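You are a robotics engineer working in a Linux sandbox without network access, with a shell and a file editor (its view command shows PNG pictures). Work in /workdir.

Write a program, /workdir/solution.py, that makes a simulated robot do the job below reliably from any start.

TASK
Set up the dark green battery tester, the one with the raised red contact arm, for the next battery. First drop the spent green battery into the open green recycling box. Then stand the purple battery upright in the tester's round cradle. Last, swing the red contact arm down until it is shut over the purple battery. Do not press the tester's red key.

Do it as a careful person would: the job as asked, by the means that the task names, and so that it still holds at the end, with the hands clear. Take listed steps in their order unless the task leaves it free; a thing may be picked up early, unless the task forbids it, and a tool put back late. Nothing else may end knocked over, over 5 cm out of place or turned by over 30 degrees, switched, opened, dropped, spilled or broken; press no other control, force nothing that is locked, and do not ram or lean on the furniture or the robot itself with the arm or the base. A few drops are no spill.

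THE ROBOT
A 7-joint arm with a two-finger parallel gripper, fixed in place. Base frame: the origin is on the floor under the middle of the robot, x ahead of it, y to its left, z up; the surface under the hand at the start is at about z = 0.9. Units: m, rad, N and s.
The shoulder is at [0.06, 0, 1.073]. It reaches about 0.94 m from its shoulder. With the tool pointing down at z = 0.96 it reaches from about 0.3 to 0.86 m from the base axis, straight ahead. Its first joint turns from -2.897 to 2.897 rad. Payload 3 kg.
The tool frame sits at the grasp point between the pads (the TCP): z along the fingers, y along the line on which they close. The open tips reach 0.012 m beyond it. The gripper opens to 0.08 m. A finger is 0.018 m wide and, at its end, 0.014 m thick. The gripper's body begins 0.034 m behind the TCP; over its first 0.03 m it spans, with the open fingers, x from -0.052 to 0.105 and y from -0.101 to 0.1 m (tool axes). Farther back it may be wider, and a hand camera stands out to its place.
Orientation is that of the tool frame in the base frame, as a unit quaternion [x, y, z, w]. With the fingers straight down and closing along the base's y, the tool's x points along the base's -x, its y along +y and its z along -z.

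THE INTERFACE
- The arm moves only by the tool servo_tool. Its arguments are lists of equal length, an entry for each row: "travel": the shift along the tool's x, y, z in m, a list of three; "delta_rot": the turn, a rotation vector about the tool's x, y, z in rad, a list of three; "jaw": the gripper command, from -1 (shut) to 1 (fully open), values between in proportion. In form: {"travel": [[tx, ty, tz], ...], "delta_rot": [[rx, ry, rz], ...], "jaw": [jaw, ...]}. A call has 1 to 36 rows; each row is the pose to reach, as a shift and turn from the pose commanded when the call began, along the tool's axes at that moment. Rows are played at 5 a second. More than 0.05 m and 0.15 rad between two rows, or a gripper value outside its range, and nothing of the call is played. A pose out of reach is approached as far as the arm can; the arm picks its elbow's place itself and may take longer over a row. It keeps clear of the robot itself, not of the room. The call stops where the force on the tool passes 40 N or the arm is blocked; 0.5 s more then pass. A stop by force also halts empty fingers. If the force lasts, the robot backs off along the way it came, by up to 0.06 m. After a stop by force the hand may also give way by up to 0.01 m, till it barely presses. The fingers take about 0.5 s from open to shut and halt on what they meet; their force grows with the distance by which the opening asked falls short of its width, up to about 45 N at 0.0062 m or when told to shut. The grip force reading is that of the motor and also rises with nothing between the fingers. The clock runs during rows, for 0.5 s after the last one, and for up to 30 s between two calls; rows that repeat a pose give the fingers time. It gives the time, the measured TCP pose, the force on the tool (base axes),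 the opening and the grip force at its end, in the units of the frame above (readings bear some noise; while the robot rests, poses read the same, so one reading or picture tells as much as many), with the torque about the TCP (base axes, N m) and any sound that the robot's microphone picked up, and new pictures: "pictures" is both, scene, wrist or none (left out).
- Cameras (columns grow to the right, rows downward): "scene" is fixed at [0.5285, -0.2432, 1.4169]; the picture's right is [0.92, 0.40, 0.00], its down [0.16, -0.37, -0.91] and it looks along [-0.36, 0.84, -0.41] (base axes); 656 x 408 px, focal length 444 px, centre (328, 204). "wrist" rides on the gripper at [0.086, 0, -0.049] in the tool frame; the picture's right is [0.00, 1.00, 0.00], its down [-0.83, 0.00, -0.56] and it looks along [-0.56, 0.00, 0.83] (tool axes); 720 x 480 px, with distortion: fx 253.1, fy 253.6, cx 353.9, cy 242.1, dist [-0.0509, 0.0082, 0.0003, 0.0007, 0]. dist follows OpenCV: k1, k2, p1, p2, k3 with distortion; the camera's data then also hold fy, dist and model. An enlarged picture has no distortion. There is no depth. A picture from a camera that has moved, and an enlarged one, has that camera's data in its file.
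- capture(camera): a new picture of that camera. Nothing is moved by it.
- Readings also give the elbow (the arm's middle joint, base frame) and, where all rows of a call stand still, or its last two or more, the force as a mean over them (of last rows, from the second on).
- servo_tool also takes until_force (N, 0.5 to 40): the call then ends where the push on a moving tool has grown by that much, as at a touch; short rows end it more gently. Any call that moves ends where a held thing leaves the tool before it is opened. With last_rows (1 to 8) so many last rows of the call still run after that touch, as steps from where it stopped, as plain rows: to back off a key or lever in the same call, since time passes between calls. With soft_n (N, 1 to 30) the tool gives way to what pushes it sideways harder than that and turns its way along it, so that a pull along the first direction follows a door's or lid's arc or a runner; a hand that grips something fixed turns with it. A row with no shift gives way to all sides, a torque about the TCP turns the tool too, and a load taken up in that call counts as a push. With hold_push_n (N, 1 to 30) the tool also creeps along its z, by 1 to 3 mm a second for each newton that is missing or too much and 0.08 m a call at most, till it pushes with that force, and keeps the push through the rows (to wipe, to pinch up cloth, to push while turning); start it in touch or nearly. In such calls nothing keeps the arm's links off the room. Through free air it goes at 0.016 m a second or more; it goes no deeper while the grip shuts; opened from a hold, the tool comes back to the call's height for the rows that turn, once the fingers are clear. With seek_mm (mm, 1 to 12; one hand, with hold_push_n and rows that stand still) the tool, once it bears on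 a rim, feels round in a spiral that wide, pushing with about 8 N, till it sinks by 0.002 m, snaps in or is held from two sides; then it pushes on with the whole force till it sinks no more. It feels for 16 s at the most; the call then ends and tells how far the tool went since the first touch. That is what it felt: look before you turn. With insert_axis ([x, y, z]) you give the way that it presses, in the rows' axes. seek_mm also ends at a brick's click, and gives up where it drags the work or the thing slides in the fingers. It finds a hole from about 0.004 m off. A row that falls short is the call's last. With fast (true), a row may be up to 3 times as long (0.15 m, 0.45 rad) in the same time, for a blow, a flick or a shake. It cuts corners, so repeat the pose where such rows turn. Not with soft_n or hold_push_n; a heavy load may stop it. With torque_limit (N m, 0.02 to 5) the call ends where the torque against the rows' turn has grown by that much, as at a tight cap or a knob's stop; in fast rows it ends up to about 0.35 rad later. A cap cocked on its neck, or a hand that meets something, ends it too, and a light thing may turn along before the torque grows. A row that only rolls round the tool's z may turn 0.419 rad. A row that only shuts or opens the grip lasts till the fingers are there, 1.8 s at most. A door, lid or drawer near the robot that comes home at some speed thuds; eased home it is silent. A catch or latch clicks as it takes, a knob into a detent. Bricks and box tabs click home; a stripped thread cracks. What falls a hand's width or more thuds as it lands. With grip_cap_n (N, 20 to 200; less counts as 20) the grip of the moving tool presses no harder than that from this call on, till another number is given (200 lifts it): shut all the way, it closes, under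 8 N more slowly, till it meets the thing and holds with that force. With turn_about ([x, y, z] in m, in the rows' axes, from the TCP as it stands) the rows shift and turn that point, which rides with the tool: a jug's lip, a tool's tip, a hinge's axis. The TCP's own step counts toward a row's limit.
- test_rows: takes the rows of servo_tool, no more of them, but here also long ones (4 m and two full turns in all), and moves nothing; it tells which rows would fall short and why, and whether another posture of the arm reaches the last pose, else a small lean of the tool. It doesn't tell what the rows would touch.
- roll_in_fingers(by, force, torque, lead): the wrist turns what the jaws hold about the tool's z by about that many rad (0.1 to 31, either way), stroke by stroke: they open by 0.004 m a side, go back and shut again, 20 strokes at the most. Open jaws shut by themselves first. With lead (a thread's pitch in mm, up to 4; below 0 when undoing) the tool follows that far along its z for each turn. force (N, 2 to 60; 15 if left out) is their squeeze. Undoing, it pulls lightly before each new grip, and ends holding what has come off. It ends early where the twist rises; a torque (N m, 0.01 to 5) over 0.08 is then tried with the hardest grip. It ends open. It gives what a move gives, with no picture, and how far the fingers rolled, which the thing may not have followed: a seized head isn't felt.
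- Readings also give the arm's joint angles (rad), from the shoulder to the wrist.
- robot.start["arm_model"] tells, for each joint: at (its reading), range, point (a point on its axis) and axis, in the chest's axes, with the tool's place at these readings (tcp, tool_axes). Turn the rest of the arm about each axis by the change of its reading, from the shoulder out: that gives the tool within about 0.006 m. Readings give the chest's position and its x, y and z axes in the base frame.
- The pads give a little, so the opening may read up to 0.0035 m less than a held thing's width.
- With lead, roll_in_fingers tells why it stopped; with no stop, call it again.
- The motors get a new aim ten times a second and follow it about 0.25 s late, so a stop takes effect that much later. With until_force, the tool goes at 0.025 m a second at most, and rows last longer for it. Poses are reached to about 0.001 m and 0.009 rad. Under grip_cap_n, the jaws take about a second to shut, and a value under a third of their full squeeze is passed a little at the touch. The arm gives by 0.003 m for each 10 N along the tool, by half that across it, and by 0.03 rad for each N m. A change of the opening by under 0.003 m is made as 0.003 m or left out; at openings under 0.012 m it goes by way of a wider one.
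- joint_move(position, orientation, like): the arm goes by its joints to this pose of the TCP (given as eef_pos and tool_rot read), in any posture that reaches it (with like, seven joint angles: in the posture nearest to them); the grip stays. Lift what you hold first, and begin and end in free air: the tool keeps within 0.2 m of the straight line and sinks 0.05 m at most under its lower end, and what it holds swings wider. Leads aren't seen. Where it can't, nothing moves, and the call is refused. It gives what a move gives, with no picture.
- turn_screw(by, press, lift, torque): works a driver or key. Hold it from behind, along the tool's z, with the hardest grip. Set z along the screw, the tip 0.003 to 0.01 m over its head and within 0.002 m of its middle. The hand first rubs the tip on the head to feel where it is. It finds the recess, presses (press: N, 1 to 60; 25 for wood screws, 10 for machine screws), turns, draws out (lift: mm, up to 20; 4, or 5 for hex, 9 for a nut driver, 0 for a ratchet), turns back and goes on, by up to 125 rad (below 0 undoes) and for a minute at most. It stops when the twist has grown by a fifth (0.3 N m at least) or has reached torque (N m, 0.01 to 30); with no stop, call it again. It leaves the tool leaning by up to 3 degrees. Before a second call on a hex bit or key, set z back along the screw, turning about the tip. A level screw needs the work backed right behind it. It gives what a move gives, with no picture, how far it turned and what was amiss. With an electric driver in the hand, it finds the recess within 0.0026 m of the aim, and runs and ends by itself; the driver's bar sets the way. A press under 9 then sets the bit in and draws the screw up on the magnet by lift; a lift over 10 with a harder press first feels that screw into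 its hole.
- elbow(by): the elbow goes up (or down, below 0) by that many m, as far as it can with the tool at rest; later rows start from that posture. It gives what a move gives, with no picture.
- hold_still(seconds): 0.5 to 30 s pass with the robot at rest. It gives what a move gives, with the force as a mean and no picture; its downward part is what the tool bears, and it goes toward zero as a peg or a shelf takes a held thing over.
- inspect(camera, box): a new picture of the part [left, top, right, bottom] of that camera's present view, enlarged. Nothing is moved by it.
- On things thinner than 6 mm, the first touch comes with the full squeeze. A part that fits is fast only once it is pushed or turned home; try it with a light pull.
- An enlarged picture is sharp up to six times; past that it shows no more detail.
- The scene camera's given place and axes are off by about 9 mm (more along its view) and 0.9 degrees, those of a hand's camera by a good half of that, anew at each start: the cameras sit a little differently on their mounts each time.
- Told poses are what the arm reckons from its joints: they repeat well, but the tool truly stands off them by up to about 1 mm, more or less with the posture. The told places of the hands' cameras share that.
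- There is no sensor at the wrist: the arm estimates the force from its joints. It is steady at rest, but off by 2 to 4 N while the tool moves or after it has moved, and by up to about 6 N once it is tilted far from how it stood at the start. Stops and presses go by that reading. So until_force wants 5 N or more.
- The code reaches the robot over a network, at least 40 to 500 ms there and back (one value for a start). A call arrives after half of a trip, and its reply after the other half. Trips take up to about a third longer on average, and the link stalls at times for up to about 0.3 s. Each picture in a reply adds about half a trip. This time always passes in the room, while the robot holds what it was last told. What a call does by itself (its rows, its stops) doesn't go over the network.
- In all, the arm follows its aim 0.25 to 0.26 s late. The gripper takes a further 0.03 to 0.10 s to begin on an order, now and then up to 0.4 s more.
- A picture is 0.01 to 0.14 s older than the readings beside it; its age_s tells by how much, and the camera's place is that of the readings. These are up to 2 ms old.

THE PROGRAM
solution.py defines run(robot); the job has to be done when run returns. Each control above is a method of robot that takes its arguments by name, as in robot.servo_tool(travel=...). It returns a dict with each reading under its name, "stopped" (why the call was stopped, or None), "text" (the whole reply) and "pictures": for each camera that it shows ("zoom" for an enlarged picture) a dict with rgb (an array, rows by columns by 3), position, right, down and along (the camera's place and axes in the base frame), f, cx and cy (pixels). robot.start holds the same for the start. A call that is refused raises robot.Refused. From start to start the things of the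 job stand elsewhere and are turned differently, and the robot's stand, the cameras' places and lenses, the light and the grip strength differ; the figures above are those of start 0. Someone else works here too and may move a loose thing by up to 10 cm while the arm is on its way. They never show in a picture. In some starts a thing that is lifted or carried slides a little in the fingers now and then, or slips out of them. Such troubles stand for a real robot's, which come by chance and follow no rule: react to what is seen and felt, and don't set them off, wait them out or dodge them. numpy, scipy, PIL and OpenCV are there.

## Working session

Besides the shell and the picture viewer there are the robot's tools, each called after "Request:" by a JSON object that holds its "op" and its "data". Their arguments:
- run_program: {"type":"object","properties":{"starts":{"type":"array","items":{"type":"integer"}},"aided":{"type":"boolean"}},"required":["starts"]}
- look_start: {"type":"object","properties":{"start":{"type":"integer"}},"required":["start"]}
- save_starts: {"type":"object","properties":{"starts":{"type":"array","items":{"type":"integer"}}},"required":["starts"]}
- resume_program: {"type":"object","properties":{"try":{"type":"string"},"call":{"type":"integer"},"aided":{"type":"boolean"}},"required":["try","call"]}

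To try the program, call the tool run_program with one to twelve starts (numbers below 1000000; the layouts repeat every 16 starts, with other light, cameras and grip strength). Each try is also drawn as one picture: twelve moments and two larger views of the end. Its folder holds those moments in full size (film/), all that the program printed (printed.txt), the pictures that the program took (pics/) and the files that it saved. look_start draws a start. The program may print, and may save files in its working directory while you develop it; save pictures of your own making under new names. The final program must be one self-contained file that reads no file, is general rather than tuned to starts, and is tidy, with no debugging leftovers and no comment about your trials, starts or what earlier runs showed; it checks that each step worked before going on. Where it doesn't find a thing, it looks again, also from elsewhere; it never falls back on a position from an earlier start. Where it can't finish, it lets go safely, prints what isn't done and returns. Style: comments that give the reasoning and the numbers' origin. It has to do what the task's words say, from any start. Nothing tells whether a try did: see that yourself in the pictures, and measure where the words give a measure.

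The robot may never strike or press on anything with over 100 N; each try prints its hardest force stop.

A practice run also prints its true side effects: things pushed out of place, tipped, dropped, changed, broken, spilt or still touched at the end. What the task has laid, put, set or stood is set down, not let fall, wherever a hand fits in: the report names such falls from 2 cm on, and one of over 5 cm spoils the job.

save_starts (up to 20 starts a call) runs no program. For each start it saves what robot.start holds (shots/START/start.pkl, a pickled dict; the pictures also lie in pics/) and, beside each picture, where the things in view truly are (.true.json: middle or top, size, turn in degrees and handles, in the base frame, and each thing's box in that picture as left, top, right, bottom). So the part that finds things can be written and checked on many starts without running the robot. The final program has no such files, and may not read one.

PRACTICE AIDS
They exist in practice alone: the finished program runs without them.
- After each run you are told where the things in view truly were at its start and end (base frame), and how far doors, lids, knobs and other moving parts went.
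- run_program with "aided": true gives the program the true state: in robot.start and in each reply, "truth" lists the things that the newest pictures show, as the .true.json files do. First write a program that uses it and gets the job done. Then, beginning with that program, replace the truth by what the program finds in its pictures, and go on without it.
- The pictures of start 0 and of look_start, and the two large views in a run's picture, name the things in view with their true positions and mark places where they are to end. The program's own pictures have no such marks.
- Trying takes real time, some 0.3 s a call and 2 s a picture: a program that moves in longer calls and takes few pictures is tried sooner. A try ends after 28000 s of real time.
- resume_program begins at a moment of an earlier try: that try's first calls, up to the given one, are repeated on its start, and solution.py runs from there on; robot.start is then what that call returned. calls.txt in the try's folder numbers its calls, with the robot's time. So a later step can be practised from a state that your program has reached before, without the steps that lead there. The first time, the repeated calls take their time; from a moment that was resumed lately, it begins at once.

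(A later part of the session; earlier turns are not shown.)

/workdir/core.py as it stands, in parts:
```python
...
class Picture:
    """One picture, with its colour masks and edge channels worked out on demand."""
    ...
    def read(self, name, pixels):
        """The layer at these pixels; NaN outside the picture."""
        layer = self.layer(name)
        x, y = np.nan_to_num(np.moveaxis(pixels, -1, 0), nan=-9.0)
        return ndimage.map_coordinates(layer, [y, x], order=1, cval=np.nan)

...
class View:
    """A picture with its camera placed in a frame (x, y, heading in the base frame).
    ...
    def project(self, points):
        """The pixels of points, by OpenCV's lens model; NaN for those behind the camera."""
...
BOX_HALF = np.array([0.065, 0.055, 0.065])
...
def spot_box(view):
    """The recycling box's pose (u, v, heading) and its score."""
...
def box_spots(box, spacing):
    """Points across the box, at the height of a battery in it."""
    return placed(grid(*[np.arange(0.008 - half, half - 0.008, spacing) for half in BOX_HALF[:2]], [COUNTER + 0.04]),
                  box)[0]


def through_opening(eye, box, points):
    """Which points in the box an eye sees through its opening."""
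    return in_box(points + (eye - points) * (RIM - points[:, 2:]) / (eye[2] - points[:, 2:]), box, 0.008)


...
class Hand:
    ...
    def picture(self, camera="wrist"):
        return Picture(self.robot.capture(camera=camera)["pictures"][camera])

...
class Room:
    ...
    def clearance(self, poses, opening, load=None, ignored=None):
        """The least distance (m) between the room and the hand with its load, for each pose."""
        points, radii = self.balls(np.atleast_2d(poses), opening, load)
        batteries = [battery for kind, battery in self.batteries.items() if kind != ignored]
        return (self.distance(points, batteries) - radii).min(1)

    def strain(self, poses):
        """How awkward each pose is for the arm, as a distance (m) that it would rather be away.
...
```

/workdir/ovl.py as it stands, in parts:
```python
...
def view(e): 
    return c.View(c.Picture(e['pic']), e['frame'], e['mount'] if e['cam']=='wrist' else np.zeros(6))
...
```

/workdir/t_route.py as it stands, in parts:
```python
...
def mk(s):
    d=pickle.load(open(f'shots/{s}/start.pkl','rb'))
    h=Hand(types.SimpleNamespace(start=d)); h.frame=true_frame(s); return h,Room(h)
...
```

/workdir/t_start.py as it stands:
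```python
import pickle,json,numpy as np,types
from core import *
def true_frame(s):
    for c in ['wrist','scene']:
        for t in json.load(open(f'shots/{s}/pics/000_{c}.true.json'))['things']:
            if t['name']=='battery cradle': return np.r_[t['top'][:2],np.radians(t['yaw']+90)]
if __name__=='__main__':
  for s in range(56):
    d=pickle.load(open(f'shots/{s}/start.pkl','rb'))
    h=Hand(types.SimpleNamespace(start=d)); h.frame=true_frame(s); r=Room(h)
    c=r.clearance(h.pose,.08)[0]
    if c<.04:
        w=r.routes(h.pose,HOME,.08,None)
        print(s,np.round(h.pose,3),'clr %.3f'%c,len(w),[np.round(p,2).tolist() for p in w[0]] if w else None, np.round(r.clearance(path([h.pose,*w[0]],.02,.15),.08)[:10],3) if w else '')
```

```bash
cd /workdir && head -30 runs/023_start3018/log.txt | cut -c1-260; echo; grep -n "pick\|plan_grasp\|STOP\|travel False" runs/023_start3012/log.txt | cut -c1-220 | head -60
```

```text
>find_tester
  >glimpse_tester
    =spot_tester ([0.8419 0.4551 4.931], 0.5587) (0.0s)
    =spot_tester ([0.1639 0.6281 1.569], 0.9918) (0.0s)
  =glimpse_tester [0.1639 0.6281 1.569] (0.1s)
  >edge_away
    #1 servo r6 t 3.5 [-0.3133 0.3346 1.22 -1.571 -0] F [-1.5 3.2 2] w 0.0801 g 0 q [0.1 -1.7 0.6 2 1.1 2.4 1]  
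  >travel [-0.15 -0.08 1.22 0 0]
    #2 test row 2, 3, 4, 5, 6, 7 (row 2: the arm would meet the robot's body; short by 0.075 m and 0.0 rad; anothe
    #3 test row 2, 3, 4, 5, 6, 7, 8 (row 2: the arm would meet the robot's body; short by 0.034 m and 0.0 rad; ano
    #4 test row 2, 4, 5, 6, 7 (row 2: the arm would meet the robot's body; short by 0.037 m and 0.0 rad; another p
    #5 test row 4, 5, 7, 8, 9, 10 (row 4: the arm would meet the robot's body; short by 0.011 m and 0.192 rad; ano
    #6 test row 6, 7, 8, 9 (row 6: the arm would meet the robot's body; short by 0.034 m and 0.0 rad; another post
    #7 test row 3, 4, 5, 6, 7, 8, 9, 10 (row 3: the arm would meet the robot's body; short by 0.015 m and 0.209 ra
    #8 test row 3, 4, 5, 6, 7, 8, 9, 10 (row 3: the arm would meet the robot's body; short by 0.034 m and 0.367 ra
    #9 test row 2, 3, 4, 5, 6, 7, 8, 9, 10 (row 2: the arm would meet the robot's body; short by 0.013 m and 0.105
    #10 test row 2, 3, 4, 5, 6, 7, 8 (row 2: the arm would meet the robot's body; short by 0.063 m and 0.0 rad; ano
    #11 test row 2, 3, 4, 5, 6, 7, 8, 9, 10 (row 2: the arm would meet the robot's body; short by 0.026 m and 0.175
    #12 test row 2, 3, 4, 5, 6, 7, 8 (row 2: the arm would meet the robot's body; short by 0.089 m and 0.0 rad; ano
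    #13 test row 3, 4, 5, 6, 7, 8, 9 (row 3: the arm would meet the robot's body; short by 0.144 m and 0.0 rad; ano
  =travel False (0.6s)
  #14 PIC 0 wrist ery[-0.0101 0.0039 0.965] t0; box[0.1419 0.0071 0.965] t0; ery[-0.3017 -0.2545 0.93] t0; cr[-0.0101 0.0039]; arm 105.0
  =spot_tester ([0.8165 0.4439 4.804], 0.5588) (0.0s)
  >travel [-0.15 -0.08 1.22 0 0]
    #15 test row 2, 3, 4, 5, 6, 7 (row 2: the arm would meet the robot's body; short by 0.075 m and 0.0 rad; anothe
    #16 test row 2, 3, 4, 5, 6, 7, 8 (row 2: the arm would meet the robot's body; short by 0.034 m and 0.0 rad; ano
    #17 test row 2, 4, 5, 6, 7 (row 2: the arm would meet the robot's body; short by 0.037 m and 0.0 rad; another p
    #18 test row 4, 5, 7, 8, 9, 10 (row 4: the arm would meet the robot's body; short by 0.011 m and 0.192 rad; ano
    #19 test row 6, 7, 8, 9 (row 6: the arm would meet the robot's body; short by 0.034 m and 0.0 rad; another post
    #20 test row 3, 4, 5, 6, 7, 8, 9, 10 (row 3: the arm would meet the robot's body; short by 0.015 m and 0.209 ra

55:  >pick green B([0 0 0.965] ax [0 0 1])
57:      >plan_grasp green B([0 0 0.965] ax [0 0 1])
58:      =plan_grasp ([0 0 0.975 0 0.4], 0.054) (0.5s)
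72:  =pick True (0.5s)
80:      =travel False (2.1s)
112:  >pick green B([-0.1814 -0.0243 0.9165] ax [1 0.011 0])
114:      >plan_grasp green B([-0.1814 -0.0243 0.9165] ax [1 0.011 0])
115:      =plan_grasp ([-0.1814 -0.0243 0.9195 0.0114 0], 0.054) (0.1s)
130:  =pick True (1.1s)
134:        #57 servo r18 t 74.6 [-0.1471 -0.0292 1.101 0.0154 0.0305] F [-1.3 -1.6 -0.4] w 0 g 18.7 q [1.1 -0.4 0.1 2.4 0 1.1 0.4] STOP stopped in row 7: the held thing left the tool; the commanded pose is  heard: thud
135:      =travel False (1.0s)
151:  >pick green B([-0.1791 -0.0262 0.9165] ax [1 0.007 0])
153:      >plan_grasp green B([-0.1791 -0.0262 0.9165] ax [1 0.007 0])
154:      =plan_grasp ([-0.1791 -0.0262 0.9195 0.0068 0], 0.054) (0.1s)
168:  =pick True (1.0s)
190:  >pick purple B([-0.2429 -0.3257 0.93] ax [0 0 1])
192:      >plan_grasp purple B([-0.2429 -0.3257 0.93] ax [0 0 1])
193:      =plan_grasp ([-0.2429 -0.3257 0.94 1.571 0.5], 0.054) (0.3s)
203:      >plan_grasp purple B([-0.2613 -0.3125 0.93] ax [0 0 1])
204:      =plan_grasp ([-0.2613 -0.3125 0.94 2.356 0.4], 0.054) (0.2s)
218:  =pick True (3.0s)
235:    =travel False (0.6s)
266:  >pick purple B([-0.1286 0 0.9165] ax [-1 -0.015 0])
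268:      >plan_grasp purple B([-0.1286 0 0.9165] ax [-1 -0.015 0])
269:      =plan_grasp ([-0.1446 -0.0002 0.9195 0.015 0.45], 0.054) (0.1s)
283:  =pick True (0.8s)
290:        #123 servo r17 t 171.4 [-0.1545 -0.0145 0.9701 0.014 0.176] F [-1.1 -1.4 -1.3] w 0 g 18.8 q [0.9 -0.3 0.4 2.7 0 0.6 0.5] STOP stopped in row 4: the held thing left the tool; the commanded pose is  
291:      =travel False (0.8s)
304:  >pick purple B([-0.1279 0.0359 0.9165] ax [-0.997 0.082 0])
306:      >plan_grasp purple B([-0.1279 0.0359 0.9165] ax [-0.997 0.082 0])
307:      =plan_grasp ([-0.1438 0.0372 0.9195 -0.0818 0.28], 0.054) (0.1s)
321:  =pick True (0.9s)
330:      #139 servo r7 t 196.9 [-0.1996 -0.1172 0.949 1.566 -1.296] F [1.6 1.1 0.3] w 0.0321 g 23.1 q [1.1 0.2 0.5 2.4 -0.8 1.8 -0.3] STOP stopped in row 7: the force on the tool changed by as much as was aske 
350:  >pick purple B([-0.1994 -0.1209 0.93] ax [0 0 1])
352:      >plan_grasp purple B([-0.1994 -0.1209 0.93] ax [0 0 1])
353:      =plan_grasp ([-0.1994 -0.1209 0.94 -1.309 0.4], 0.054) (0.4s)
368:  =pick True (1.6s)
385:    =travel False (0.6s)
416:  >pick purple B([-0.0978 -0.0509 0.9165] ax [0.247 -0.969 0])
418:      >plan_grasp purple B([-0.0978 -0.0509 0.9165] ax [0.247 -0.969 0])
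419:      =plan_grasp ([-0.1018 -0.0354 0.9195 -1.021 0.5], 0.054) (0.1s)
429:      #179 servo r6 t 256.4 [-0.1024 -0.0335 0.9229 -1.017 0.5024] F [1.2 -0.6 1.2] w 0.0543 g 0 q [-0.4 -0.2 1.8 2.5 -0.5 0.7 2] STOP stopped in row 6: the force on the tool changed by as much as was aske 
432:  =pick False (1.0s)
441:  >pick purple B([-0.0993 -0.0492 0.9165] ax [0.288 -0.958 0])
443:      >plan_grasp purple B([-0.0993 -0.0492 0.9165] ax [0.288 -0.958 0])
444:      =plan_grasp ([-0.1039 -0.0339 0.9195 2.163 -0.5], 0.054) (0.1s)
455:      #188 servo r6 t 275.1 [-0.1038 -0.0323 0.9227 2.162 -0.4994] F [-1.2 -2.8 0.7] w 0.0543 g 0 q [0.9 0 0.4 2.5 -0.8 0.8 -1] STOP stopped in row 6: the force on the tool changed by as much as was aske 
458:  =pick False (1.3s)
467:  >pick purple B([-0.0976 -0.0499 0.9165] ax [0.259 -0.966 0])
469:      >plan_grasp purple B([-0.0976 -0.0499 0.9165] ax [0.259 -0.966 0])
470:      =plan_grasp ([-0.1017 -0.0344 0.9195 2.133 -0.5], 0.054) (0.1s)
480:      #196 servo r6 t 284.2 [-0.1014 -0.033 0.9232 2.132 -0.4983] F [-0.3 -0.4 0.5] w 0.0543 g 0.1 q [0.9 0 0.4 2.5 -0.8 0.8 -1] STOP stopped in row 6: the force on the tool changed by as much as was aske 
483:  =pick False (0.2s)
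492:  >pick purple B([-0.0974 -0.0499 0.9165] ax [0.273 -0.962 0])
494:      >plan_grasp purple B([-0.0974 -0.0499 0.9165] ax [0.273 -0.962 0])
495:      =plan_grasp ([-0.1018 -0.0345 0.9195 -0.994 0.5], 0.054) (0.1s)
505:      #204 servo r6 t 300.5 [-0.1038 -0.0335 0.9229 -0.9934 0.5034] F [0.6 -1.1 0.3] w 0.0545 g 0.6 q [-0.4 -0.2 1.7 2.5 -0.5 0.7 2] STOP stopped in row 6: the force on the tool changed by as much as was aske 
508:  =pick False (1.3s)
517:  >pick purple B([-0.0987 -0.0502 0.9165] ax [0.288 -0.958 0])
519:      >plan_grasp purple B([-0.0987 -0.0502 0.9165] ax [0.288 -0.958 0])
```

```bash
cd /workdir && grep -n -B25 -A8 "box_contents" runs/023_start3010/log.txt | cut -c1-240 | head -90; cat pics.py
```

```text
66-      #26 servo r6 t 28.7 [-0.0004 0.0001 0.9745 0.0017 0.3973] F [-0.6 -0.8 -1.1] w 0.0541 g 0.1 q [0.5 0.1 0.7 2.3 -0.6 0.4 0.9]  
67-      #27 servo r1 t 30.4 [-0.0002 0.0003 0.9749 0.0017 0.3973] F [-0.6 -1.2 -1] w 0.033 g 26.6 q [0.5 0.1 0.7 2.3 -0.6 0.4 0.9]  
68-    =grip True (0.6s)
69-    #28 servo r5 t 32.1 [-0.0001 -0.0002 1.02 0.0017 0.3973] F [0.1 -1.8 -2.6] w 0.033 g 26 q [0.5 0 0.7 2.3 -0.4 0.5 0.7]  
70-  =pick True (0.6s)
71-  >drop_into_box
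72-    >hover_over_box
73-      >travel [0.1614 -0.1153 1.105 0 0.25]
74-        INJECT green [0.0983 -0.1111 1.122 0.3163 0.2559]
75-        #31 servo r11 t 38.4 [0.0984 -0.112 1.122 0.3206 0.2569] F [-0.6 -1.4 0.6] w 0.038 g 0 q [0.6 0.1 0.4 1.9 -0 0.9 -0.1]  
76-        #32 servo r1 t 39.5 [0.0982 -0.1116 1.122 0.3204 0.2603] F [-0.4 -1.4 0.7] w 0 g 20.1 q [0.6 0.1 0.4 1.9 -0 0.9 -0.1]  
77-      =travel False (2.8s)
78-    =hover_over_box False (2.8s)
79-  =drop_into_box False (2.8s)
80-  >let_go
81-    #33 servo r2 t 40.7 [0.0978 -0.1116 1.142 0.3204 0.2603] F [0.1 -1 0.6] w 0 g 20.1 q [0.6 0.1 0.4 1.9 -0 0.9 -0.1]  
82-    >release
83-      #34 servo r1 t 41.9 [0.0979 -0.1115 1.142 0.3204 0.2603] F [0.1 -0.9 0.7] w 0.0538 g 0 q [0.6 0.1 0.4 1.9 -0 0.9 -0.1]  
84-      #35 servo r4 t 43.4 [0.0841 -0.1159 1.196 0.3204 0.2603] F [-0.4 0.2 -0.2] w 0.0538 g 0.1 q [0.5 0 0.4 1.8 0 1.1 -0.2]  
85-  >box_has_battery
86-    >travel [0.1772 -0.1153 1.1 -0.0796 0.3]
87-      #38 servo r7 t 47.1 [0.1775 -0.115 1.099 -0.0824 0.3041] F [-0.6 -1.8 2.2] w 0.0538 g 0 q [0.7 0.4 0.4 1.6 -0.3 0.9 0.4]  
88-    =travel True (0.6s)
89-    #39 PIC 8 wrist ery[0.0011 -0.1076 0.951] t91; box[0.1552 -0.1183 0.965] t0; ery[-0.2421 -0.2358 0.93] t0; cr[0.0002 -0.0001]; arm 105.0
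90-    =spot_box ([0.1599 -0.1165 1.548], 0.9225) (0.2s)
91:    =box_contents 0.0001 (0.0s)
92-  =box_has_battery True (1.1s)
93->load_purple
94-  >pick purple B([-0.2393 -0.2358 0.93] ax [0 0 1])
95-    >grip purple B([-0.2393 -0.2358 0.93] ax [0 0 1])
96-      >plan_grasp purple B([-0.2393 -0.2358 0.93] ax [0 0 1])
97-      =plan_grasp ([-0.2393 -0.2358 0.94 3.665 0.4], 0.054) (0.2s)
98-      #41 servo r1 t 49.1 [0.1773 -0.1151 1.1 -0.0803 0.3047] F [-0.8 -1.9 2.4] w 0.0538 g 0 q [0.7 0.4 0.4 1.6 -0.3 0.9 0.4]  
99-      >travel [-0.2208 -0.2251 0.9907 3.665 0.4]
import sys,pickle,cv2,numpy as np
# pics.py cols width run:idx,idx ...
cols,w=int(sys.argv[1]),int(sys.argv[2]); ims=[]
for a in sys.argv[3:]:
    run,idx=a.split(':'); L=pickle.load(open(f'runs/{run}/log.pkl','rb'))
    for k in idx.split(','):
        e=L[int(k)]; im=cv2.resize(e['pic']['rgb'][...,::-1],(w,w*2//3),interpolation=cv2.INTER_AREA)
        cv2.putText(im,f"{run[4:]}:{k}",(3,14),0,.45,(0,255,255)); ims.append(im)
while len(ims)%cols: ims.append(ims[0]*0)
cv2.imwrite('v/a.png',np.vstack([np.hstack(ims[k:k+cols]) for k in range(0,len(ims),cols)]))
```

```bash
cd /workdir && cat > t_fp.py <<'E'
import pickle
from core import *
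L=pickle.load(open('runs/023_start3010/log.pkl','rb')); e=L[8]
v=View(Picture(e['pic']),e['frame'],e['mount']); box=spot_box(v)[0]
spots=box_spots(box,.002); px=v.project(spots[through_opening(v.place,box,spots)]); px=px[px[:,1]<v.centre[1]+80]
g,r=(v.picture.read(n,px) for n in ('grey','redness'))
im=e['pic']['rgb'][...,::-1].copy(); im2=v.picture.rgb[...,::-1].copy(); im3=im2.copy()
for p,a,b in zip(px,g,r):
    if np.isfinite(a):
        c=(0,0,255) if a>.5 else (255,0,255) if b<.7*np.nanmedian(r) else None
        if c: cv2.circle(im2,tuple(int(x) for x in p),1,c,-1)
        else: im2[int(p[1]),int(p[0])]=(255,255,255)
cv2.imwrite('v/a.png',np.hstack([im3,im2]))
E
python3 t_fp.py; sed -n 1,175p src/10_camera.py | grep -n "redness\|grey" 
```

```text
47:        if name == "redness":
54:        if name == "grey":[ WARN:0@0.452] global loadsave.cpp:1063 imwrite_ Unsupported depth image for selected encoder is fallbacked to CV_8U.
```

View /workdir/v/a.png

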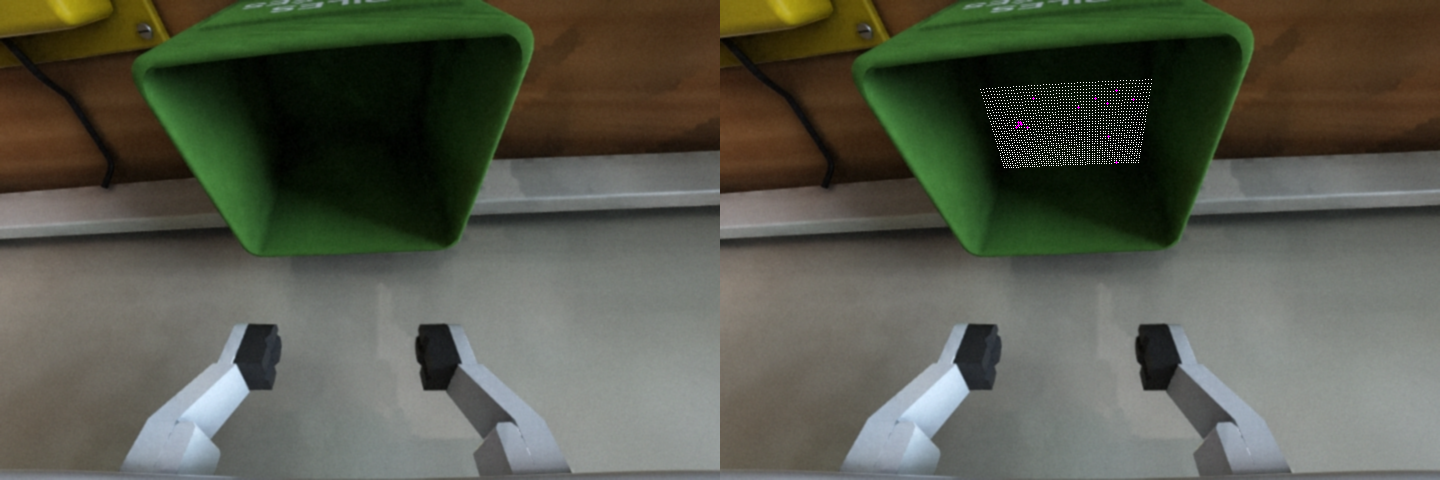

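```bash
cd /workdir && sed -n 1,100p src/10_camera.py; cat t_box3.py
```

```text
# ---------------------------------------------------------------- cameras and colours

def spin(angle):
    """Rotation about the vertical."""
    c, s = np.cos(angle), np.sin(angle)
    return np.array([[c, -s, 0.0], [s, c, 0.0], [0.0, 0.0, 1.0]])


def unit(vectors):
    return vectors / (np.linalg.norm(vectors, axis=-1, keepdims=True) + 1e-12)


def wrapped(angle):
    return (angle + np.pi) % (2 * np.pi) - np.pi


def grid(*axes):
    """All combinations of the given coordinates, one to a row."""
    return np.stack(np.meshgrid(*axes, indexing="ij"), -1).reshape(-1, len(axes)).astype(float)


class Picture:
    """One picture, with its colour masks and edge channels worked out on demand."""

    def __init__(self, data):
        self.data = data
        # A slight blur takes the grain out of the colours.
        self.rgb = cv2.GaussianBlur(data["rgb"].astype(np.float32), (0, 0), 0.7)
        self.layers = {}

    def layer(self, name):
        if name not in self.layers:
            self.layers[name] = self.work_out(name).astype(np.float32)
        return self.layers[name]

    def work_out(self, name):
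        red, green, blue = np.moveaxis(self.rgb, -1, 0)
        if name == "brightness":
            return self.rgb.mean(-1)
        # These two rise from wood, metal or a finger to the purple label and to its yellow foot.
        if name == "purple edge":
            return blue + np.minimum(red, blue) - 2 * green
        if name == "yellow edge":
            return green - 2 * blue
        if name == "redness":
            # Red over green, smoothed against the grain that rules in deep shade.
            return (cv2.GaussianBlur(red, (0, 0), 1.5) + 0.5) / (cv2.GaussianBlur(green, (0, 0), 1.5) + 0.01)
        if name == "label green":
            # In the shade its hue is the box's, but it stays the purer green.
            return np.maximum(red, blue) + 5 < 0.52 * green
        hue, saturation, value = np.moveaxis(cv2.cvtColor(self.rgb, cv2.COLOR_RGB2HSV), -1, 0)
        if name == "grey":
            return (saturation < 0.4) & (value > 22)
        low, high, least_saturation, least_value = COLOURS[name]
        return ((hue - low) % 360 <= high - low) & (saturation >= least_saturation) & (value >= least_value)

    def read(self, name, pixels):
        """The layer at these pixels; NaN outside the picture."""
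        layer = self.layer(name)
        x, y = np.nan_to_num(np.moveaxis(pixels, -1, 0), nan=-9.0)
        return ndimage.map_coordinates(layer, [y, x], order=1, cval=np.nan)

    def blobs(self, name, least_area):
        """The pixels (column, row) of each patch of a colour, largest first."""
        labels, count = ndimage.label(self.layer(name))
        sizes = np.bincount(labels.ravel())[1:]
        order = [k for k in np.argsort(-sizes)[:40] if sizes[k] >= least_area]
        return [np.argwhere(labels == k + 1)[:, ::-1].astype(float) for k in order]


class View:
    """A picture with its camera placed in a frame (x, y, heading in the base frame).

    mount corrects the camera's told place: a shift and a turn in its own axes.
    """

    def __init__(self, picture, frame=(0.0, 0.0, 0.0), mount=np.zeros(6)):
        data = picture.data
        self.picture = picture
        told = np.column_stack([data["right"], data["down"], data["along"]])
        back = spin(-frame[2])
        self.place = back @ (data["position"] + told @ mount[:3] - [frame[0], frame[1], 0.0])
        self.axes = back @ told @ Rotation.from_rotvec(mount[3:]).as_matrix()
        self.focal = np.array([data["f"], data.get("fy", data["f"])])
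        self.centre = np.array([data["cx"], data["cy"]])
        self.distortion = np.asarray(data.get("dist", np.zeros(5)), float)

    def project(self, points):
        """The pixels of points, by OpenCV's lens model; NaN for those behind the camera."""
        local = (points - self.place) @ self.axes
        depth = np.where(local[..., 2] > 0.01, local[..., 2], np.nan)
        x, y = local[..., 0] / depth, local[..., 1] / depth
        k1, k2, p1, p2, k3 = self.distortion
        r2 = x * x + y * y
        radial = 1 + r2 * (k1 + r2 * (k2 + r2 * k3))
        bent = np.stack([x * radial + 2 * p1 * x * y + p2 * (r2 + 2 * x * x),
                         y * radial + p1 * (r2 + 2 * y * y) + 2 * p2 * x * y], -1)
        return self.centre + self.focal * bent
import pickle
from core import *
S=pickle.load(open('boxset.pkl','rb')); ims=[]
want=[('019_start11',10),('019_start4',9),('019_start154',9),('016_start154',38),('013_start4',8),('016_start9',12)]
for s in S:
    if (s['run'],s['k']) not in want: continue
    v=View(Picture(s['pic']),s['frame'],s['mount']); box=s['box']
    sp=box_spots(box,.002); px=v.project(sp[through_opening(v.place,box,sp)]); c=np.nanmean(px,0).astype(int)
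    x0,y0=max(c[0]-105,0),max(c[1]-80,0); sl=np.s_[y0:y0+160,x0:x0+210]
    rgb=cv2.GaussianBlur(s['pic']['rgb'].astype(np.float32),(0,0),1.5)[sl]
    r,g,b=np.moveaxis(rgb,-1,0)
    row=[np.clip(rgb[...,::-1]*5,0,255)]+[np.repeat(np.clip(x,0,255)[...,None],3,2) for x in ((r+1)/(g+1)*300,(b+1)/(g+1)*300)]
    ims.append(np.hstack(row))
cv2.imwrite('v/a.png',np.vstack([np.hstack(ims[k:k+2]) for k in (0,2,4)]).astype(np.uint8))
```

```bash
cd /workdir && cat t_box2.py; cat t_box.py | head -40; python3 -c "
import pickle
S=pickle.load(open('boxset.pkl','rb')); print(len(S), S[0].keys())"
```

```text
import pickle
from core import *
S=pickle.load(open('boxset.pkl','rb'))
print([(int(s['vis']),round(float(box_contents(View(Picture(s['pic']),s['frame'],s['mount']),s['box']))*1e4,1)) for s in S if not s['held']])
import sys,glob,pickle,re
from core import *
S=[]
for run in sorted(glob.glob('runs/01[0-9]_start*')):
    try: P=pickle.load(open(run+'/log.pkl','rb'))
    except Exception: continue
    for k,p in enumerate(P):
        if p.get('cam')!='wrist' or p.get('box') is None or not p['truth'] or p['pose'][0]<.05 or p['pose'][2]<1.03: continue
        v=View(Picture(p['pic']),p['frame'],p['mount']); b,sc=spot_box(v); box=b if sc>.6 else p['box']
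        sp=box_spots(box,.002); ok=through_opening(v.place,box,sp)
        if ok.sum()<100: continue
        f=p['frame']; tb=lambda x: spin(-f[2])@(np.array(x)-[f[0],f[1],0])
        bats=[tb(t['centre']) for t in p['truth'] if t['name']=='battery']
        inb=[b for b in bats if in_box(b,box) and b[2]<.96]
        vis=min(np.linalg.norm(v.project(sp[ok])-v.project(inb[0]),axis=1).min(),99) if inb else -1
        S.append(dict(run=run[5:],k=k,pic=p['pic'],frame=p['frame'],mount=p['mount'],box=box,vis=vis,held=p['held'] is not None))
pickle.dump(S,open('boxset.pkl','wb')); print(len(S))
85 dict_keys(['run', 'k', 'pic', 'frame', 'mount', 'box', 'vis', 'held'])
```

```bash
cd /workdir && sed -i "s#runs/01\[0-9\]_start\*#runs/0[12][0-9]_start*#" t_box.py && python3 t_box.py && cat > t_box4.py <<'E'
import pickle
from core import *
S=pickle.load(open('boxset.pkl','rb'))
def area(view,box,dark,eps):
    spots = box_spots(box, 0.002)
    shape=[len(np.arange(0.008 - half, half - 0.008, .002)) for half in BOX_HALF[:2]]
    pixels = view.project(spots)
    ok=through_opening(view.place, box, spots)&(pixels[:, 1] < view.centre[1] + 80)
    grey, redness,br = (view.picture.read(name, pixels) for name in ("grey", "redness","brightness"))
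    ok&=np.isfinite(grey)
    if not ok.any(): return 0,0,0
    hit=ok&((grey>.5)|(redness<.7*np.median(redness[ok])))
    lab,n=ndimage.label(hit.reshape(shape))
    op=ndimage.binary_opening(hit.reshape(shape),np.ones((2,2)))
    return hit.sum()*.04, np.bincount(lab.ravel())[1:].max(initial=0)*.04, op.sum()*.04
R=[]
for s in S:
    v=View(Picture(s['pic']),s['frame'],s['mount'])
    if s['held']: continue
    R.append((s['vis'],*area(v,s['box'],0,0),s['run'],s['k']))
print('empty',[(round(r[1],2),round(r[2],2),round(r[3],2)) for r in R if r[0]<0])
print('full',len([r for r in R if r[0]>=0]),sorted([(round(r[3],2),round(r[2],2),round(r[1],2),int(r[0])) for r in R if r[0]>=0])[:40])
E
python3 t_box4.py | sed 's/np.float64//g'
```

```text
149
empty [((0.0), (0.0), (0.0)), ((0.0), (0.0), (0.0)), ((0.0), (0.0), (0.0)), ((0.08), (0.08), (0.0)), ((0.56), (0.16), (0.16))]
full 78 [((0.0), (0.0), (0.0), 25), ((0.0), (0.0), (0.0), 33), ((0.0), (0.0), (0.0), 43), ((0.0), (0.0), (0.0), 43), ((0.0), (0.0), (0.0), 56), ((0.0), (0.0), (0.0), 58), ((0.0), (0.0), (0.0), 58), ((0.0), (0.04), (0.04), 19), ((0.0), (0.04), (0.08), 48), ((0.0), (0.08), (0.16), 48), ((0.16), (0.16), (0.16), 48), ((0.16), (0.24), (0.24), 43), ((0.64), (0.92), (1.52), 16), ((0.8), (0.92), (1.36), 23), ((0.96), (1.16), (1.92), 16), ((1.04), (1.08), (1.68), 22), ((1.44), (1.48), (2.08), 14), ((1.52), (1.88), (2.2), 5), ((1.64), (1.72), (1.8), 11), ((1.72), (1.56), (2.4), 18), ((1.76), (1.28), (4.04), 10), ((1.96), (2.4), (3.16), 24), ((2.0), (2.16), (2.36), 0), ((2.04), (1.68), (3.48), 19), ((2.16), (2.2), (2.76), 14), ((2.24), (1.16), (4.12), 1), ((2.36), (2.48), (3.04), 4), ((2.36), (2.72), (3.92), 13), ((2.64), (2.12), (5.32), 1), ((2.68), (2.24), (3.24), 12), ((2.72), (1.96), (4.68), 3), ((2.8), (1.92), (4.72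), 11), ((2.8), (2.48), (5.04), 1), ((2.92), (2.92), (3.56), 2), ((2.96), (1.12), (5.84), 0), ((3.24), (3.56), (3.96), 2), ((3.28), (3.16), (3.6), 1), ((3.4), (3.44), (4.04), 1), ((3.56), (2.44), (7.4), 0), ((3.56), (3.76), (4.2), 2)]
```

```bash
cd /workdir && for r in runs/0{1[3-9],2[0-4]}_start*; do [ -f $r/log.txt ] && echo "$r $(grep -m1 -A1 '>edge_away' $r/log.txt | tail -1 | sed 's/F \[[^]]*\] w [0-9.]* g [0-9.]*//' | cut -c1-120)"; done | awk '{print}' | sort -t_ -k2 | awk '{split($1,a,"start"); print a[2]%16, $0}' | sort -n | cut -c1-150 | grep -E "^(10|1|3|9) "; ls shots | head -100 | tr '\n' ' '
```

```text
1 runs/021_start1009     #1 servo r6 t 2 [-0.1388 0.0921 1.282 -0.7336 -0]  q [0.9 -0.1 0.5 1.7 0.1 1.6 1.4]  
1 runs/022_start2017     #1 servo r1 t 0.9 [-0.1475 -0.2075 1.286 -0.7546 -0]  q [0.7 -0.5 0.1 2 0 1.6 0.8]  
1 runs/023_start3009     #1 servo r1 t 0.9 [-0.1539 -0.076 1.326 -0.7544 -0]  q [1.1 -0.4 0.1 1.9 0 1.7 1.2]  
3 runs/022_start2019     #1 servo r1 t 1.1 [-0.1437 0.0086 1.255 -0.7412 -0]  q [1.3 -0.2 0 1.8 0 1.5 1.3]  
3 runs/023_start3011     #1 servo r1 t 0.9 [-0.209 -0.2546 1.332 -0.7822 -0]  q [0.5 -0.5 0.1 1.9 0.1 1.8 0.6]  
9 runs/013_start9     #1 servo r1 t 0.9 [-0.1117 -0.2396 1.276 -0.7731 -0]  q [0.5 -0.4 0.1 2 0 1.6 0.6]  
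9 runs/014_start9 
9 runs/016_start9     #1 servo r1 t 1 [-0.1117 -0.2396 1.276 -0.7731 -0]  q [0.5 -0.4 0.1 2 0 1.6 0.6]  
9 runs/021_start1001     #1 servo r1 t 0.9 [-0.1511 -0.1348 1.316 -0.7679 0.002]  q [0.8 -0.5 0.1 1.9 0 1.7 0.9]  
9 runs/022_start2025     #1 servo r6 t 1.9 [-0.1864 0.065 1.299 -0.7772 -0]  q [1.1 -0.4 0.2 1.9 0.1 1.6 1.3]  
10 runs/013_start42     #1 servo r3 t 1.2 [-0.1013 0.278 1.22 -1.564 -0]  q [1.9 -0 0 1.7 0 1.5 1.9]  
10 runs/016_start122     #1 servo r6 t 1.9 [-0.2435 0.1389 1.22 -1.578 -0.002]  q [1.3 -0.6 0.3 2.2 0.2 1.5 1.5]  
10 runs/016_start154     #1 servo r1 t 0.9 [-0.195 0.3062 1.316 4.721 -0]  q [0.7 0.9 2.1 1.6 -0.8 2 -3.6]  
10 runs/016_start298     #4 servo r1 t 3.2 [-0.3202 -0.275 1.266 -0.7434 -0.0045]  q [0.7 -0.3 -0 1.9 -0 1.6 -0.1]  
10 runs/016_start42     #1 servo r6 t 1.9 [-0.077 0.3377 1.221 -1.564 0.002]  q [1.9 0.1 0.1 1.5 -0 1.5 2]  
10 runs/017_start154     #1 servo r1 t 0.9 [-0.195 0.3062 1.316 4.721 -0]  q [0.7 0.9 2.1 1.6 -0.8 2 -3.6]  
10 runs/018_start154     #1 servo r1 t 0.9 [-0.195 0.3062 1.316 4.721 -0]  q [0.7 0.9 2.1 1.6 -0.8 2 -3.6]  
10 runs/019_start154     #1 servo r1 t 0.9 [-0.195 0.3062 1.316 4.721 -0]  q [0.7 0.9 2.1 1.6 -0.8 2 -3.6]  
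10 runs/021_start1002     #1 servo r1 t 0.9 [-0.2376 -0.1649 1.32 -1.53 0.002]  q [0.9 -0.3 0 1.7 0 1.7 1]  
10 runs/022_start2026     #1 servo r1 t 0.9 [-0.1637 0.046 1.333 -1.55 -0]  q [1.2 -0.2 0.2 1.7 0.1 1.7 1.4]  
10 runs/023_start3018     #1 servo r6 t 3.5 [-0.3133 0.3346 1.22 -1.571 -0]  q [0.1 -1.7 0.6 2 1.1 2.4 1]  
0 1 10 106 11 12 122 13 138 14 15 154 16 17 170 18 186 19 2 20 202 21 218 22 23 234 24 25 250 26 266 27 28 282 29 298 3 30 31 314 32 33 330 34 346 35 36 362 37 38 39 4 40 41 42 43 44 45 46 47 48 49 5 50 51 52 53 54 55 58 6 7 74 8 9 90 
```

```bash
cd /workdir && cat > t_s.py <<'E'
from t_route import *
import os
for s in sorted(int(x) for x in os.listdir('shots') if x.isdigit()):
    h,r=mk(s); p=h.pose
    g=r.clearance(p,.08)[0]
    if g<.05 or s%16==10: print(s,s%16,np.round(p,3),'gap %.3f'%g,'sh',np.round(h.shoulder,2),'strain %.2f'%r.strain(p[None])[0],np.round(h.state['joint angles'],2),np.round(h.state['eef_pos'],2))
E
python3 t_s.py
```

```text
1 1 [-0.071 -0.126  1.28  -0.785 -0.   ] gap 0.050 sh [-0.53 -0.23  1.07] strain 0.00 [ 0.96 -0.27  0.04  1.83  0.01  1.58  1.  ] [0.31 0.4  1.28]
4 4 [-0.056 -0.09   1.296 -0.787 -0.   ] gap 0.023 sh [-0.53 -0.23  1.07] strain 0.00 [ 1.03 -0.18  0.04  1.7   0.01  1.63  1.08] [0.29 0.43 1.3 ]
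7 7 [-0.237  0.135  1.28  -0.785 -0.   ] gap 0.019 sh [-0.53 -0.23  1.07] strain 0.00 [ 0.74 -0.4   0.75  1.82  0.27  1.62  1.46] [0.   0.46 1.28]
8 8 [-0.105 -0.222  1.336 -0.787  0.002] gap 0.047 sh [-0.53 -0.23  1.07] strain 0.00 [ 0.73 -0.35  0.06  1.76  0.02  1.74  0.79] [0.35 0.31 1.34]
10 10 [-0.226 -0.025  1.254 -1.571 -0.   ] gap 0.211 sh [-0.62  0.1   1.07] strain 0.00 [ 1.24 -0.45  0.02  2.06  0.01  1.53  1.26] [0.18 0.39 1.25]
11 11 [-0.08   0.035  1.347 -0.785 -0.   ] gap 0.024 sh [-0.53 -0.18  1.07] strain 0.00 [ 1.22 -0.11  0.02  1.47  0.    1.78  1.24] [0.22 0.47 1.35]
13 13 [-0.22   0.148  1.248 -0.785 -0.   ] gap 0.007 sh [-0.53 -0.23  1.07] strain 0.00 [ 0.81 -0.31  0.73  1.86  0.21  1.52  1.51] [0.01 0.49 1.25]
14 14 [-0.111 -0.138  1.35  -0.785 -0.   ] gap 0.043 sh [-0.53 -0.28  1.07] strain 0.00 [ 1.05 -0.28  0.05  1.66  0.02  1.77  1.11] [0.25 0.4  1.35]
16 0 [-0.053 -0.006  1.308 -0.785 -0.   ] gap 0.036 sh [-0.53 -0.23  1.07] strain 0.00 [ 1.21 -0.06  0.02  1.53  0.    1.67  1.23] [0.23 0.49 1.31]
18 2 [-0.209  0.119  1.277 -0.785 -0.   ] gap 0.013 sh [-0.53 -0.23  1.07] strain 0.00 [ 0.84 -0.33  0.64  1.81  0.19  1.6   1.46] [0.03 0.47 1.28]
20 4 [-0.226  0.198  1.313 -0.785 -0.   ] gap 0.019 sh [-0.53 -0.23  1.07] strain 0.00 [ 1.49 -0.06  0.25  1.51  0.01  1.69  1.74] [-0.03  0.52  1.31]
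25 9 [-0.094  0.122  1.262 -0.783 -0.   ] gap 0.009 sh [-0.53 -0.18  1.07] strain 0.00 [ 1.38 -0.09  0.02  1.68  0.    1.55  1.4 ] [0.15 0.52 1.26]
26 10 [-0.33  -0.192  1.32  -1.573 -0.   ] gap 0.942 sh [-0.62  0.1   1.07] strain 0.00 [ 0.67 -0.41  0.08  1.85  0.03  1.7   0.75] [0.35 0.29 1.32]
41 9 [-0.031 -0.048  1.295 -0.787 -0.   ] gap 0.012 sh [-0.53 -0.18  1.07] strain 0.00 [ 1.04 -0.11  0.01  1.62  0.    1.63  1.05] [0.32 0.44 1.29]
42 10 [-0.072  0.282  1.221 -1.571 -0.   ] gap -0.009 sh [-0.62  0.1   1.07] strain 0.00 [1.89 0.05 0.   1.62 0.   1.47 1.89] [-0.12  0.55  1.22]
43 11 [-0.057 -0.181  1.246 -0.785 -0.   ] gap 0.040 sh [-0.53 -0.18  1.07] strain 0.00 [ 0.76 -0.28  0.02  1.92  0.    1.5   0.78] [0.39 0.33 1.25]
45 13 [-0.021 -0.182  1.266 -0.785 -0.   ] gap 0.004 sh [-0.53 -0.23  1.07] strain 0.00 [ 0.87 -0.15  0.01  1.74  0.    1.55  0.88] [0.38 0.39 1.27]
46 14 [-0.058 -0.326  1.317 -0.785 -0.   ] gap 0.041 sh [-0.53 -0.28  1.07] strain 0.00 [ 0.64 -0.23  0.04  1.69  0.01  1.68  0.68] [0.42 0.3  1.32]
49 1 [-0.02  -0.174  1.301 -0.785  0.002] gap 0.003 sh [-0.53 -0.23  1.07] strain 0.00 [ 0.89 -0.12  0.01  1.62  0.    1.65  0.9 ] [0.38 0.4  1.3 ]
58 10 [-0.106  0.105  1.293 -1.575 -0.   ] gap 0.033 sh [-0.62  0.1   1.07] strain 0.00 [ 1.19 -0.13  0.35  1.63  0.04  1.63  1.55] [0.06 0.51 1.29]
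74 10 [-0.234  0.122  1.271 -1.575  0.   ] gap 0.048 sh [-0.62  0.1   1.07] strain 0.00 [ 1.14 -0.56  0.34  2.07  0.18  1.61  1.44] [0.04 0.38 1.27]
90 10 [-0.366 -0.255  1.327 -1.571 -0.   ] gap 0.942 sh [-0.62  0.1   1.07] strain 0.00 [ 0.54 -0.32  0.06  1.75  0.02  1.71  0.6 ] [0.41 0.25 1.33]
106 10 [-0.084  0.15   1.26  -1.571 -0.   ] gap 0.007 sh [-0.62  0.1   1.07] strain 0.00 [ 1.26 -0.07  0.38  1.66  0.03  1.55  1.65] [0.01 0.53 1.26]
122 10 [-0.238  0.206  1.22  -1.573 -0.002] gap -0.010 sh [-0.62  0.1   1.07] strain 0.00 [ 1.37 -0.56  0.36  2.2   0.19  1.48  1.66] [-0.05  0.38  1.22]
138 10 [-0.163 -0.158  1.283 -1.571 -0.   ] gap 0.131 sh [-0.62  0.1   1.07] strain 0.00 [ 1.03 -0.09  0.02  1.63  0.    1.6   1.05] [0.32 0.45 1.28]
154 10 [-0.18   0.314  1.316  4.71  -0.   ] gap 0.041 sh [-0.62  0.1   1.07] strain 0.00 [ 0.69  0.87  2.13  1.56 -0.78  2.   -3.64] [-0.15  0.44  1.32]
170 10 [-0.234  0.004  1.319 -1.571 -0.   ] gap 0.942 sh [-0.62  0.1   1.07] strain 0.00 [ 1.23 -0.45  0.07  1.88  0.03  1.7   1.29] [0.16 0.38 1.32]
186 10 [-0.261 -0.19   1.305 -1.573 -0.   ] gap 0.942 sh [-0.62  0.1   1.07] strain 0.00 [ 0.84 -0.27  0.04  1.76  0.01  1.65  0.88] [0.35 0.36 1.31]
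202 10 [-0.193 -0.141  1.288 -1.571 -0.   ] gap 0.942 sh [-0.62  0.1   1.07] strain 0.00 [ 1.04 -0.2   0.01  1.73  0.    1.61  1.05] [0.3  0.42 1.29]
218 10 [-0.254 -0.169  1.306 -1.569 -0.   ] gap 0.942 sh [-0.62  0.1   1.07] strain 0.00 [ 0.86 -0.29  0.06  1.78  0.02  1.66  0.92] [0.33 0.36 1.31]
234 10 [-1.860e-01  1.000e-03  1.335e+00 -1.571e+00 -0.000e+00] gap 0.125 sh [-0.62  0.1   1.07] strain 0.00 [ 1.27 -0.29  0.06  1.7   0.02  1.73  1.33] [0.16 0.43 1.33]
250 10 [-0.102 -0.043  1.243 -1.571 -0.   ] gap 0.085 sh [-0.62  0.1   1.07] strain 0.00 [ 1.27 -0.07  0.03  1.71  0.    1.5   1.3 ] [0.2  0.52 1.24]
266 10 [-0.23   0.022  1.319 -1.571 -0.   ] gap 0.125 sh [-0.62  0.1   1.07] strain 0.00 [ 1.28 -0.45  0.07  1.89  0.03  1.7   1.34] [0.14 0.39 1.32]
282 10 [-0.133  0.152  1.318 -1.571 -0.   ] gap 0.032 sh [-0.62  0.1   1.07] strain 0.00 [ 1.34 -0.18  0.29  1.62  0.05  1.69  1.64] [0.01 0.49 1.32]
298 10 [-0.326 -0.259  1.267 -1.571 -0.002] gap 0.942 sh [-0.62  0.1   1.07] strain 0.00 [ 0.63 -0.29  0.04  1.88  0.01  1.55  0.67] [0.42 0.29 1.27]
314 10 [-0.202  0.119  1.314 -1.573 -0.002] gap 0.052 sh [-0.62  0.1   1.07] strain 0.00 [ 1.21 -0.41  0.3   1.85  0.12  1.69  1.5 ] [0.04 0.42 1.31]
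330 10 [-0.275 -0.103  1.344 -1.571  0.002] gap 0.942 sh [-0.62  0.1   1.07] strain 0.00 [ 0.94 -0.41  0.07  1.79  0.03  1.76  1.  ] [0.26 0.34 1.34]
346 10 [-0.089  0.084  1.279 -1.571 -0.   ] gap 0.046 sh [-0.62  0.1   1.07] strain 0.00 [ 1.32 -0.07  0.21  1.62  0.02  1.6   1.53] [0.08 0.53 1.28]
362 10 [-0.228  0.288  1.293  4.71  -0.   ] gap 0.009 sh [-0.62  0.1   1.07] strain 0.00 [ 0.95  1.37  2.46  1.74 -1.08  2.36 -3.28] [-0.13  0.39  1.29]
```

Request:
{"op": "save_starts", "data": {"starts": [3018]}}

```text
shots/3018: start.pkl, pics/000_scene.true.json, pics/000_wrist.true.json
```

View /workdir/runs/023_start3018/film.png

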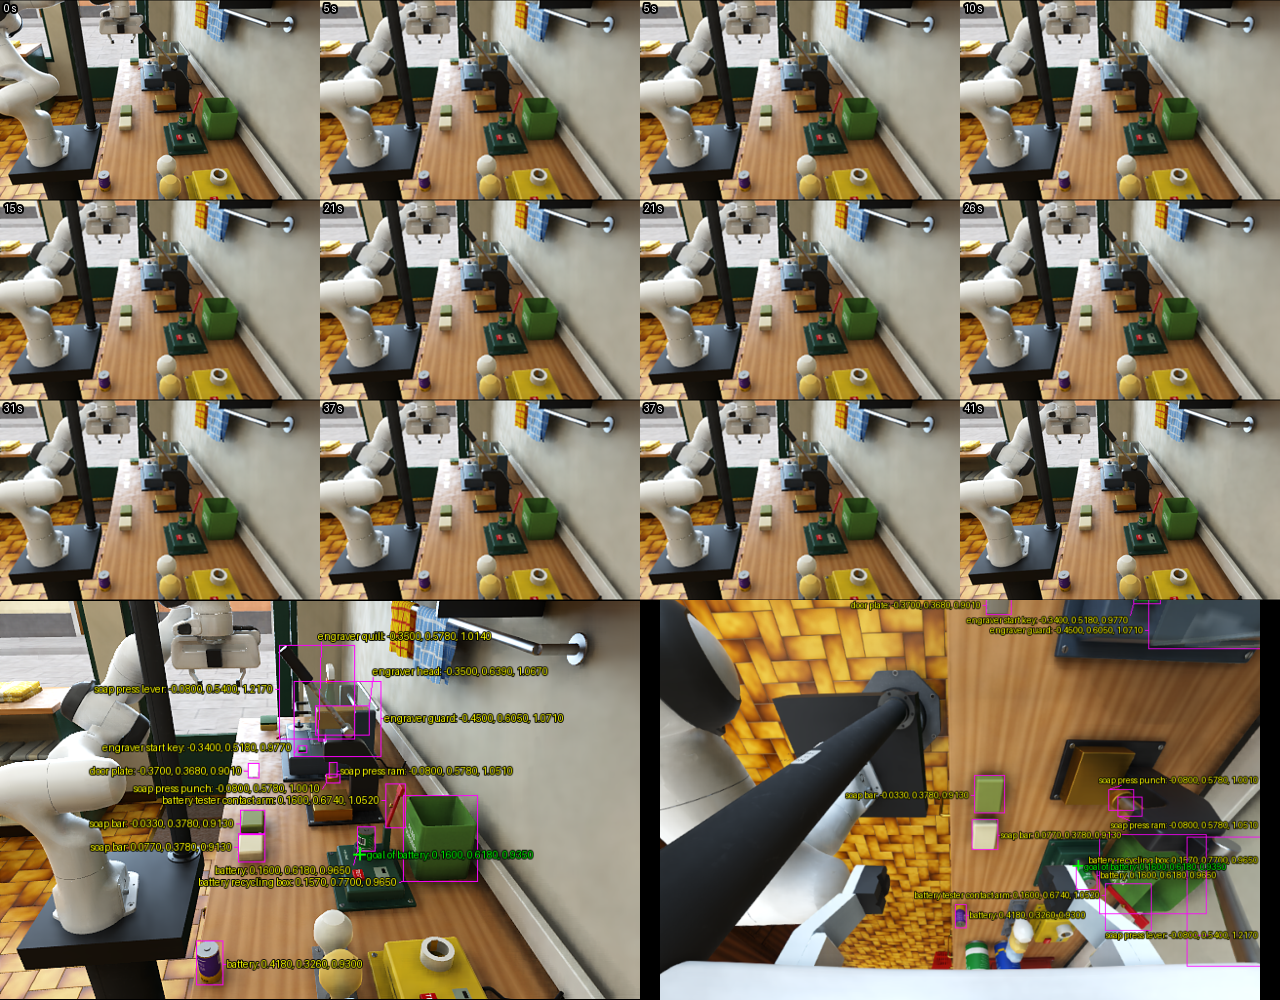

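```bash
cd /workdir && python3 t_s.py | grep -E "^(3018|362|154) "; cat fk.py | head -40; sed -n 5,16p runs/019_start154/log.txt | cut -c1-200; ls -d runs/*start362; sed -n 5,30p $(ls -d runs/*start362 | tail -1)/log.txt | cut -c1-200; cat runs/024_start3018/printed.txt | cut -c1-300 | head -30
```

```text
154 10 [-0.18   0.314  1.316  4.71  -0.   ] gap 0.041 sh [-0.62  0.1   1.07] strain 0.00 [ 0.69  0.87  2.13  1.56 -0.78  2.   -3.64] [-0.15  0.44  1.32]
362 10 [-0.228  0.288  1.293  4.71  -0.   ] gap 0.009 sh [-0.62  0.1   1.07] strain 0.00 [ 0.95  1.37  2.46  1.74 -1.08  2.36 -3.28] [-0.13  0.39  1.29]
3018 10 [-0.242  0.331  1.221 -1.571 -0.   ] gap 0.022 sh [-0.62  0.1   1.07] strain 0.00 [ 0.94 -0.68  0.86  2.05  0.49  1.58  1.68] [-0.17  0.38  1.22]
import pickle,numpy as np
from scipy.spatial.transform import Rotation as Ro
M=pickle.load(open('shots/154/start.pkl','rb'))['arm_model']
def fk(q):
    P=np.array(M['point']+[M['tcp']],float); A=np.array(M['axis']+list(M['tool_axes']),float)
    for k in range(7):
        R=Ro.from_rotvec(A[k]/np.linalg.norm(A[k])*(q[k]-M['at'][k])); P[k+1:]=R.apply(P[k+1:]-P[k])+P[k]; A[k+1:]=R.apply(A[k+1:])
    return P+[0,0,1.073],A
if __name__=='__main__':
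    for a,b in (([-1.068,-0.182,2.251,1.763,0.148,1.265,-1.117],[1.208,0.117,0.044,1.766,-0.003,1.253,-1.016]),):
        for t in np.linspace(0,1,9):
            P,A=fk(np.array(a)*(1-t)+t*np.array(b)); print(np.round(P[-1],3),np.round(P[3],3))
  =glimpse_tester [0.1538 0.6303 1.56] (0.1s)
  >edge_away
    #1 servo r1 t 0.9 [-0.195 0.3062 1.316 4.721 -0] F [0 0 0] w 0.0799 g 0.1 q [0.7 0.9 2.1 1.6 -0.8 2 -3.6]  
  >travel [-0.15 -0.08 1.22 0 0]
    #2 elbow r0 t 2 [-0.195 0.3062 1.316 4.721 -0] F [0 0 0] w 0.0799 g 0.1 q [0.7 0.9 2.1 1.6 -0.8 2 -3.6]  out of reach, approached as far as the arm can: row 1
    #4 servo r36 t 13.2 [-0.2296 0.1017 1.172 1.792 -0.0539] F [-0.5 0.2 0.5] w 0.0799 g 0.1 q [-0.2 1 2.3 2.2 -0.8 1.7 -1]  
    #5 servo r17 t 17.4 [-0.1496 -0.0802 1.22 -0.0037 0] F [0.5 0.8 -2.3] w 0.0799 g 0.1 q [-0.4 0.6 2 1.8 -0.6 1.6 0.1]  
  =travel True (2.9s)
  #6 PIC 0 wrist ery[-0.0123 -0.0063 0.965] t0; box[0.1397 -0.0017 0.965] t0; ery[-0.3016 -0.2673 0.93] t0; cr[-0.0123 -0.0063]; arm 105.0
  =spot_tester ([0.1646 0.6136 1.522], 0.9115) (0.0s)
  >travel [-0.15 -0.08 1.22 0 0]
    #7 elbow r0 t 19.6 [-0.1304 -0.0735 1.22 0.0371 -0.0014] F [-1.3 -0.8 0] w 0.0799 g 0 q [-1 0.3 2.3 1.9 -0.2 1.4 -0.2]  out of reach, approached as far as the arm can: row 1
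start [-0.17  0.38  1.22] [ 0.94 -0.68  0.86  2.05  0.49  1.58  1.68] [-0.08 -0.09  1.35] None
edge [-0.17  0.32  1.22] [ 0.13 -1.65  0.63  2.05  1.1   2.42  1.05] [-0.26  0.01  1.11] None
would fall short: row 2, 3, 4 (row 2: the arm would meet the robot's body; short by 0.113 m and 0.401 rad; another posture of the arm reaches the last pose)
elbow [-0.17  0.32  1.22] [ 0.13 -1.65  0.63  2.05  1.1   2.42  1.05] [-0.26  0.01  1.11] None
False
home [-0.17  0.32  1.22] [ 0.13 -1.65  0.63  2.05  1.1   2.42  1.05] [-0.26  0.01  1.11] Nonels: cannot access 'runs/*start362': No such file or directory
ls: cannot access 'runs/*start362': No such file or directory
sed: can't read /log.txt: No such file or directory
```

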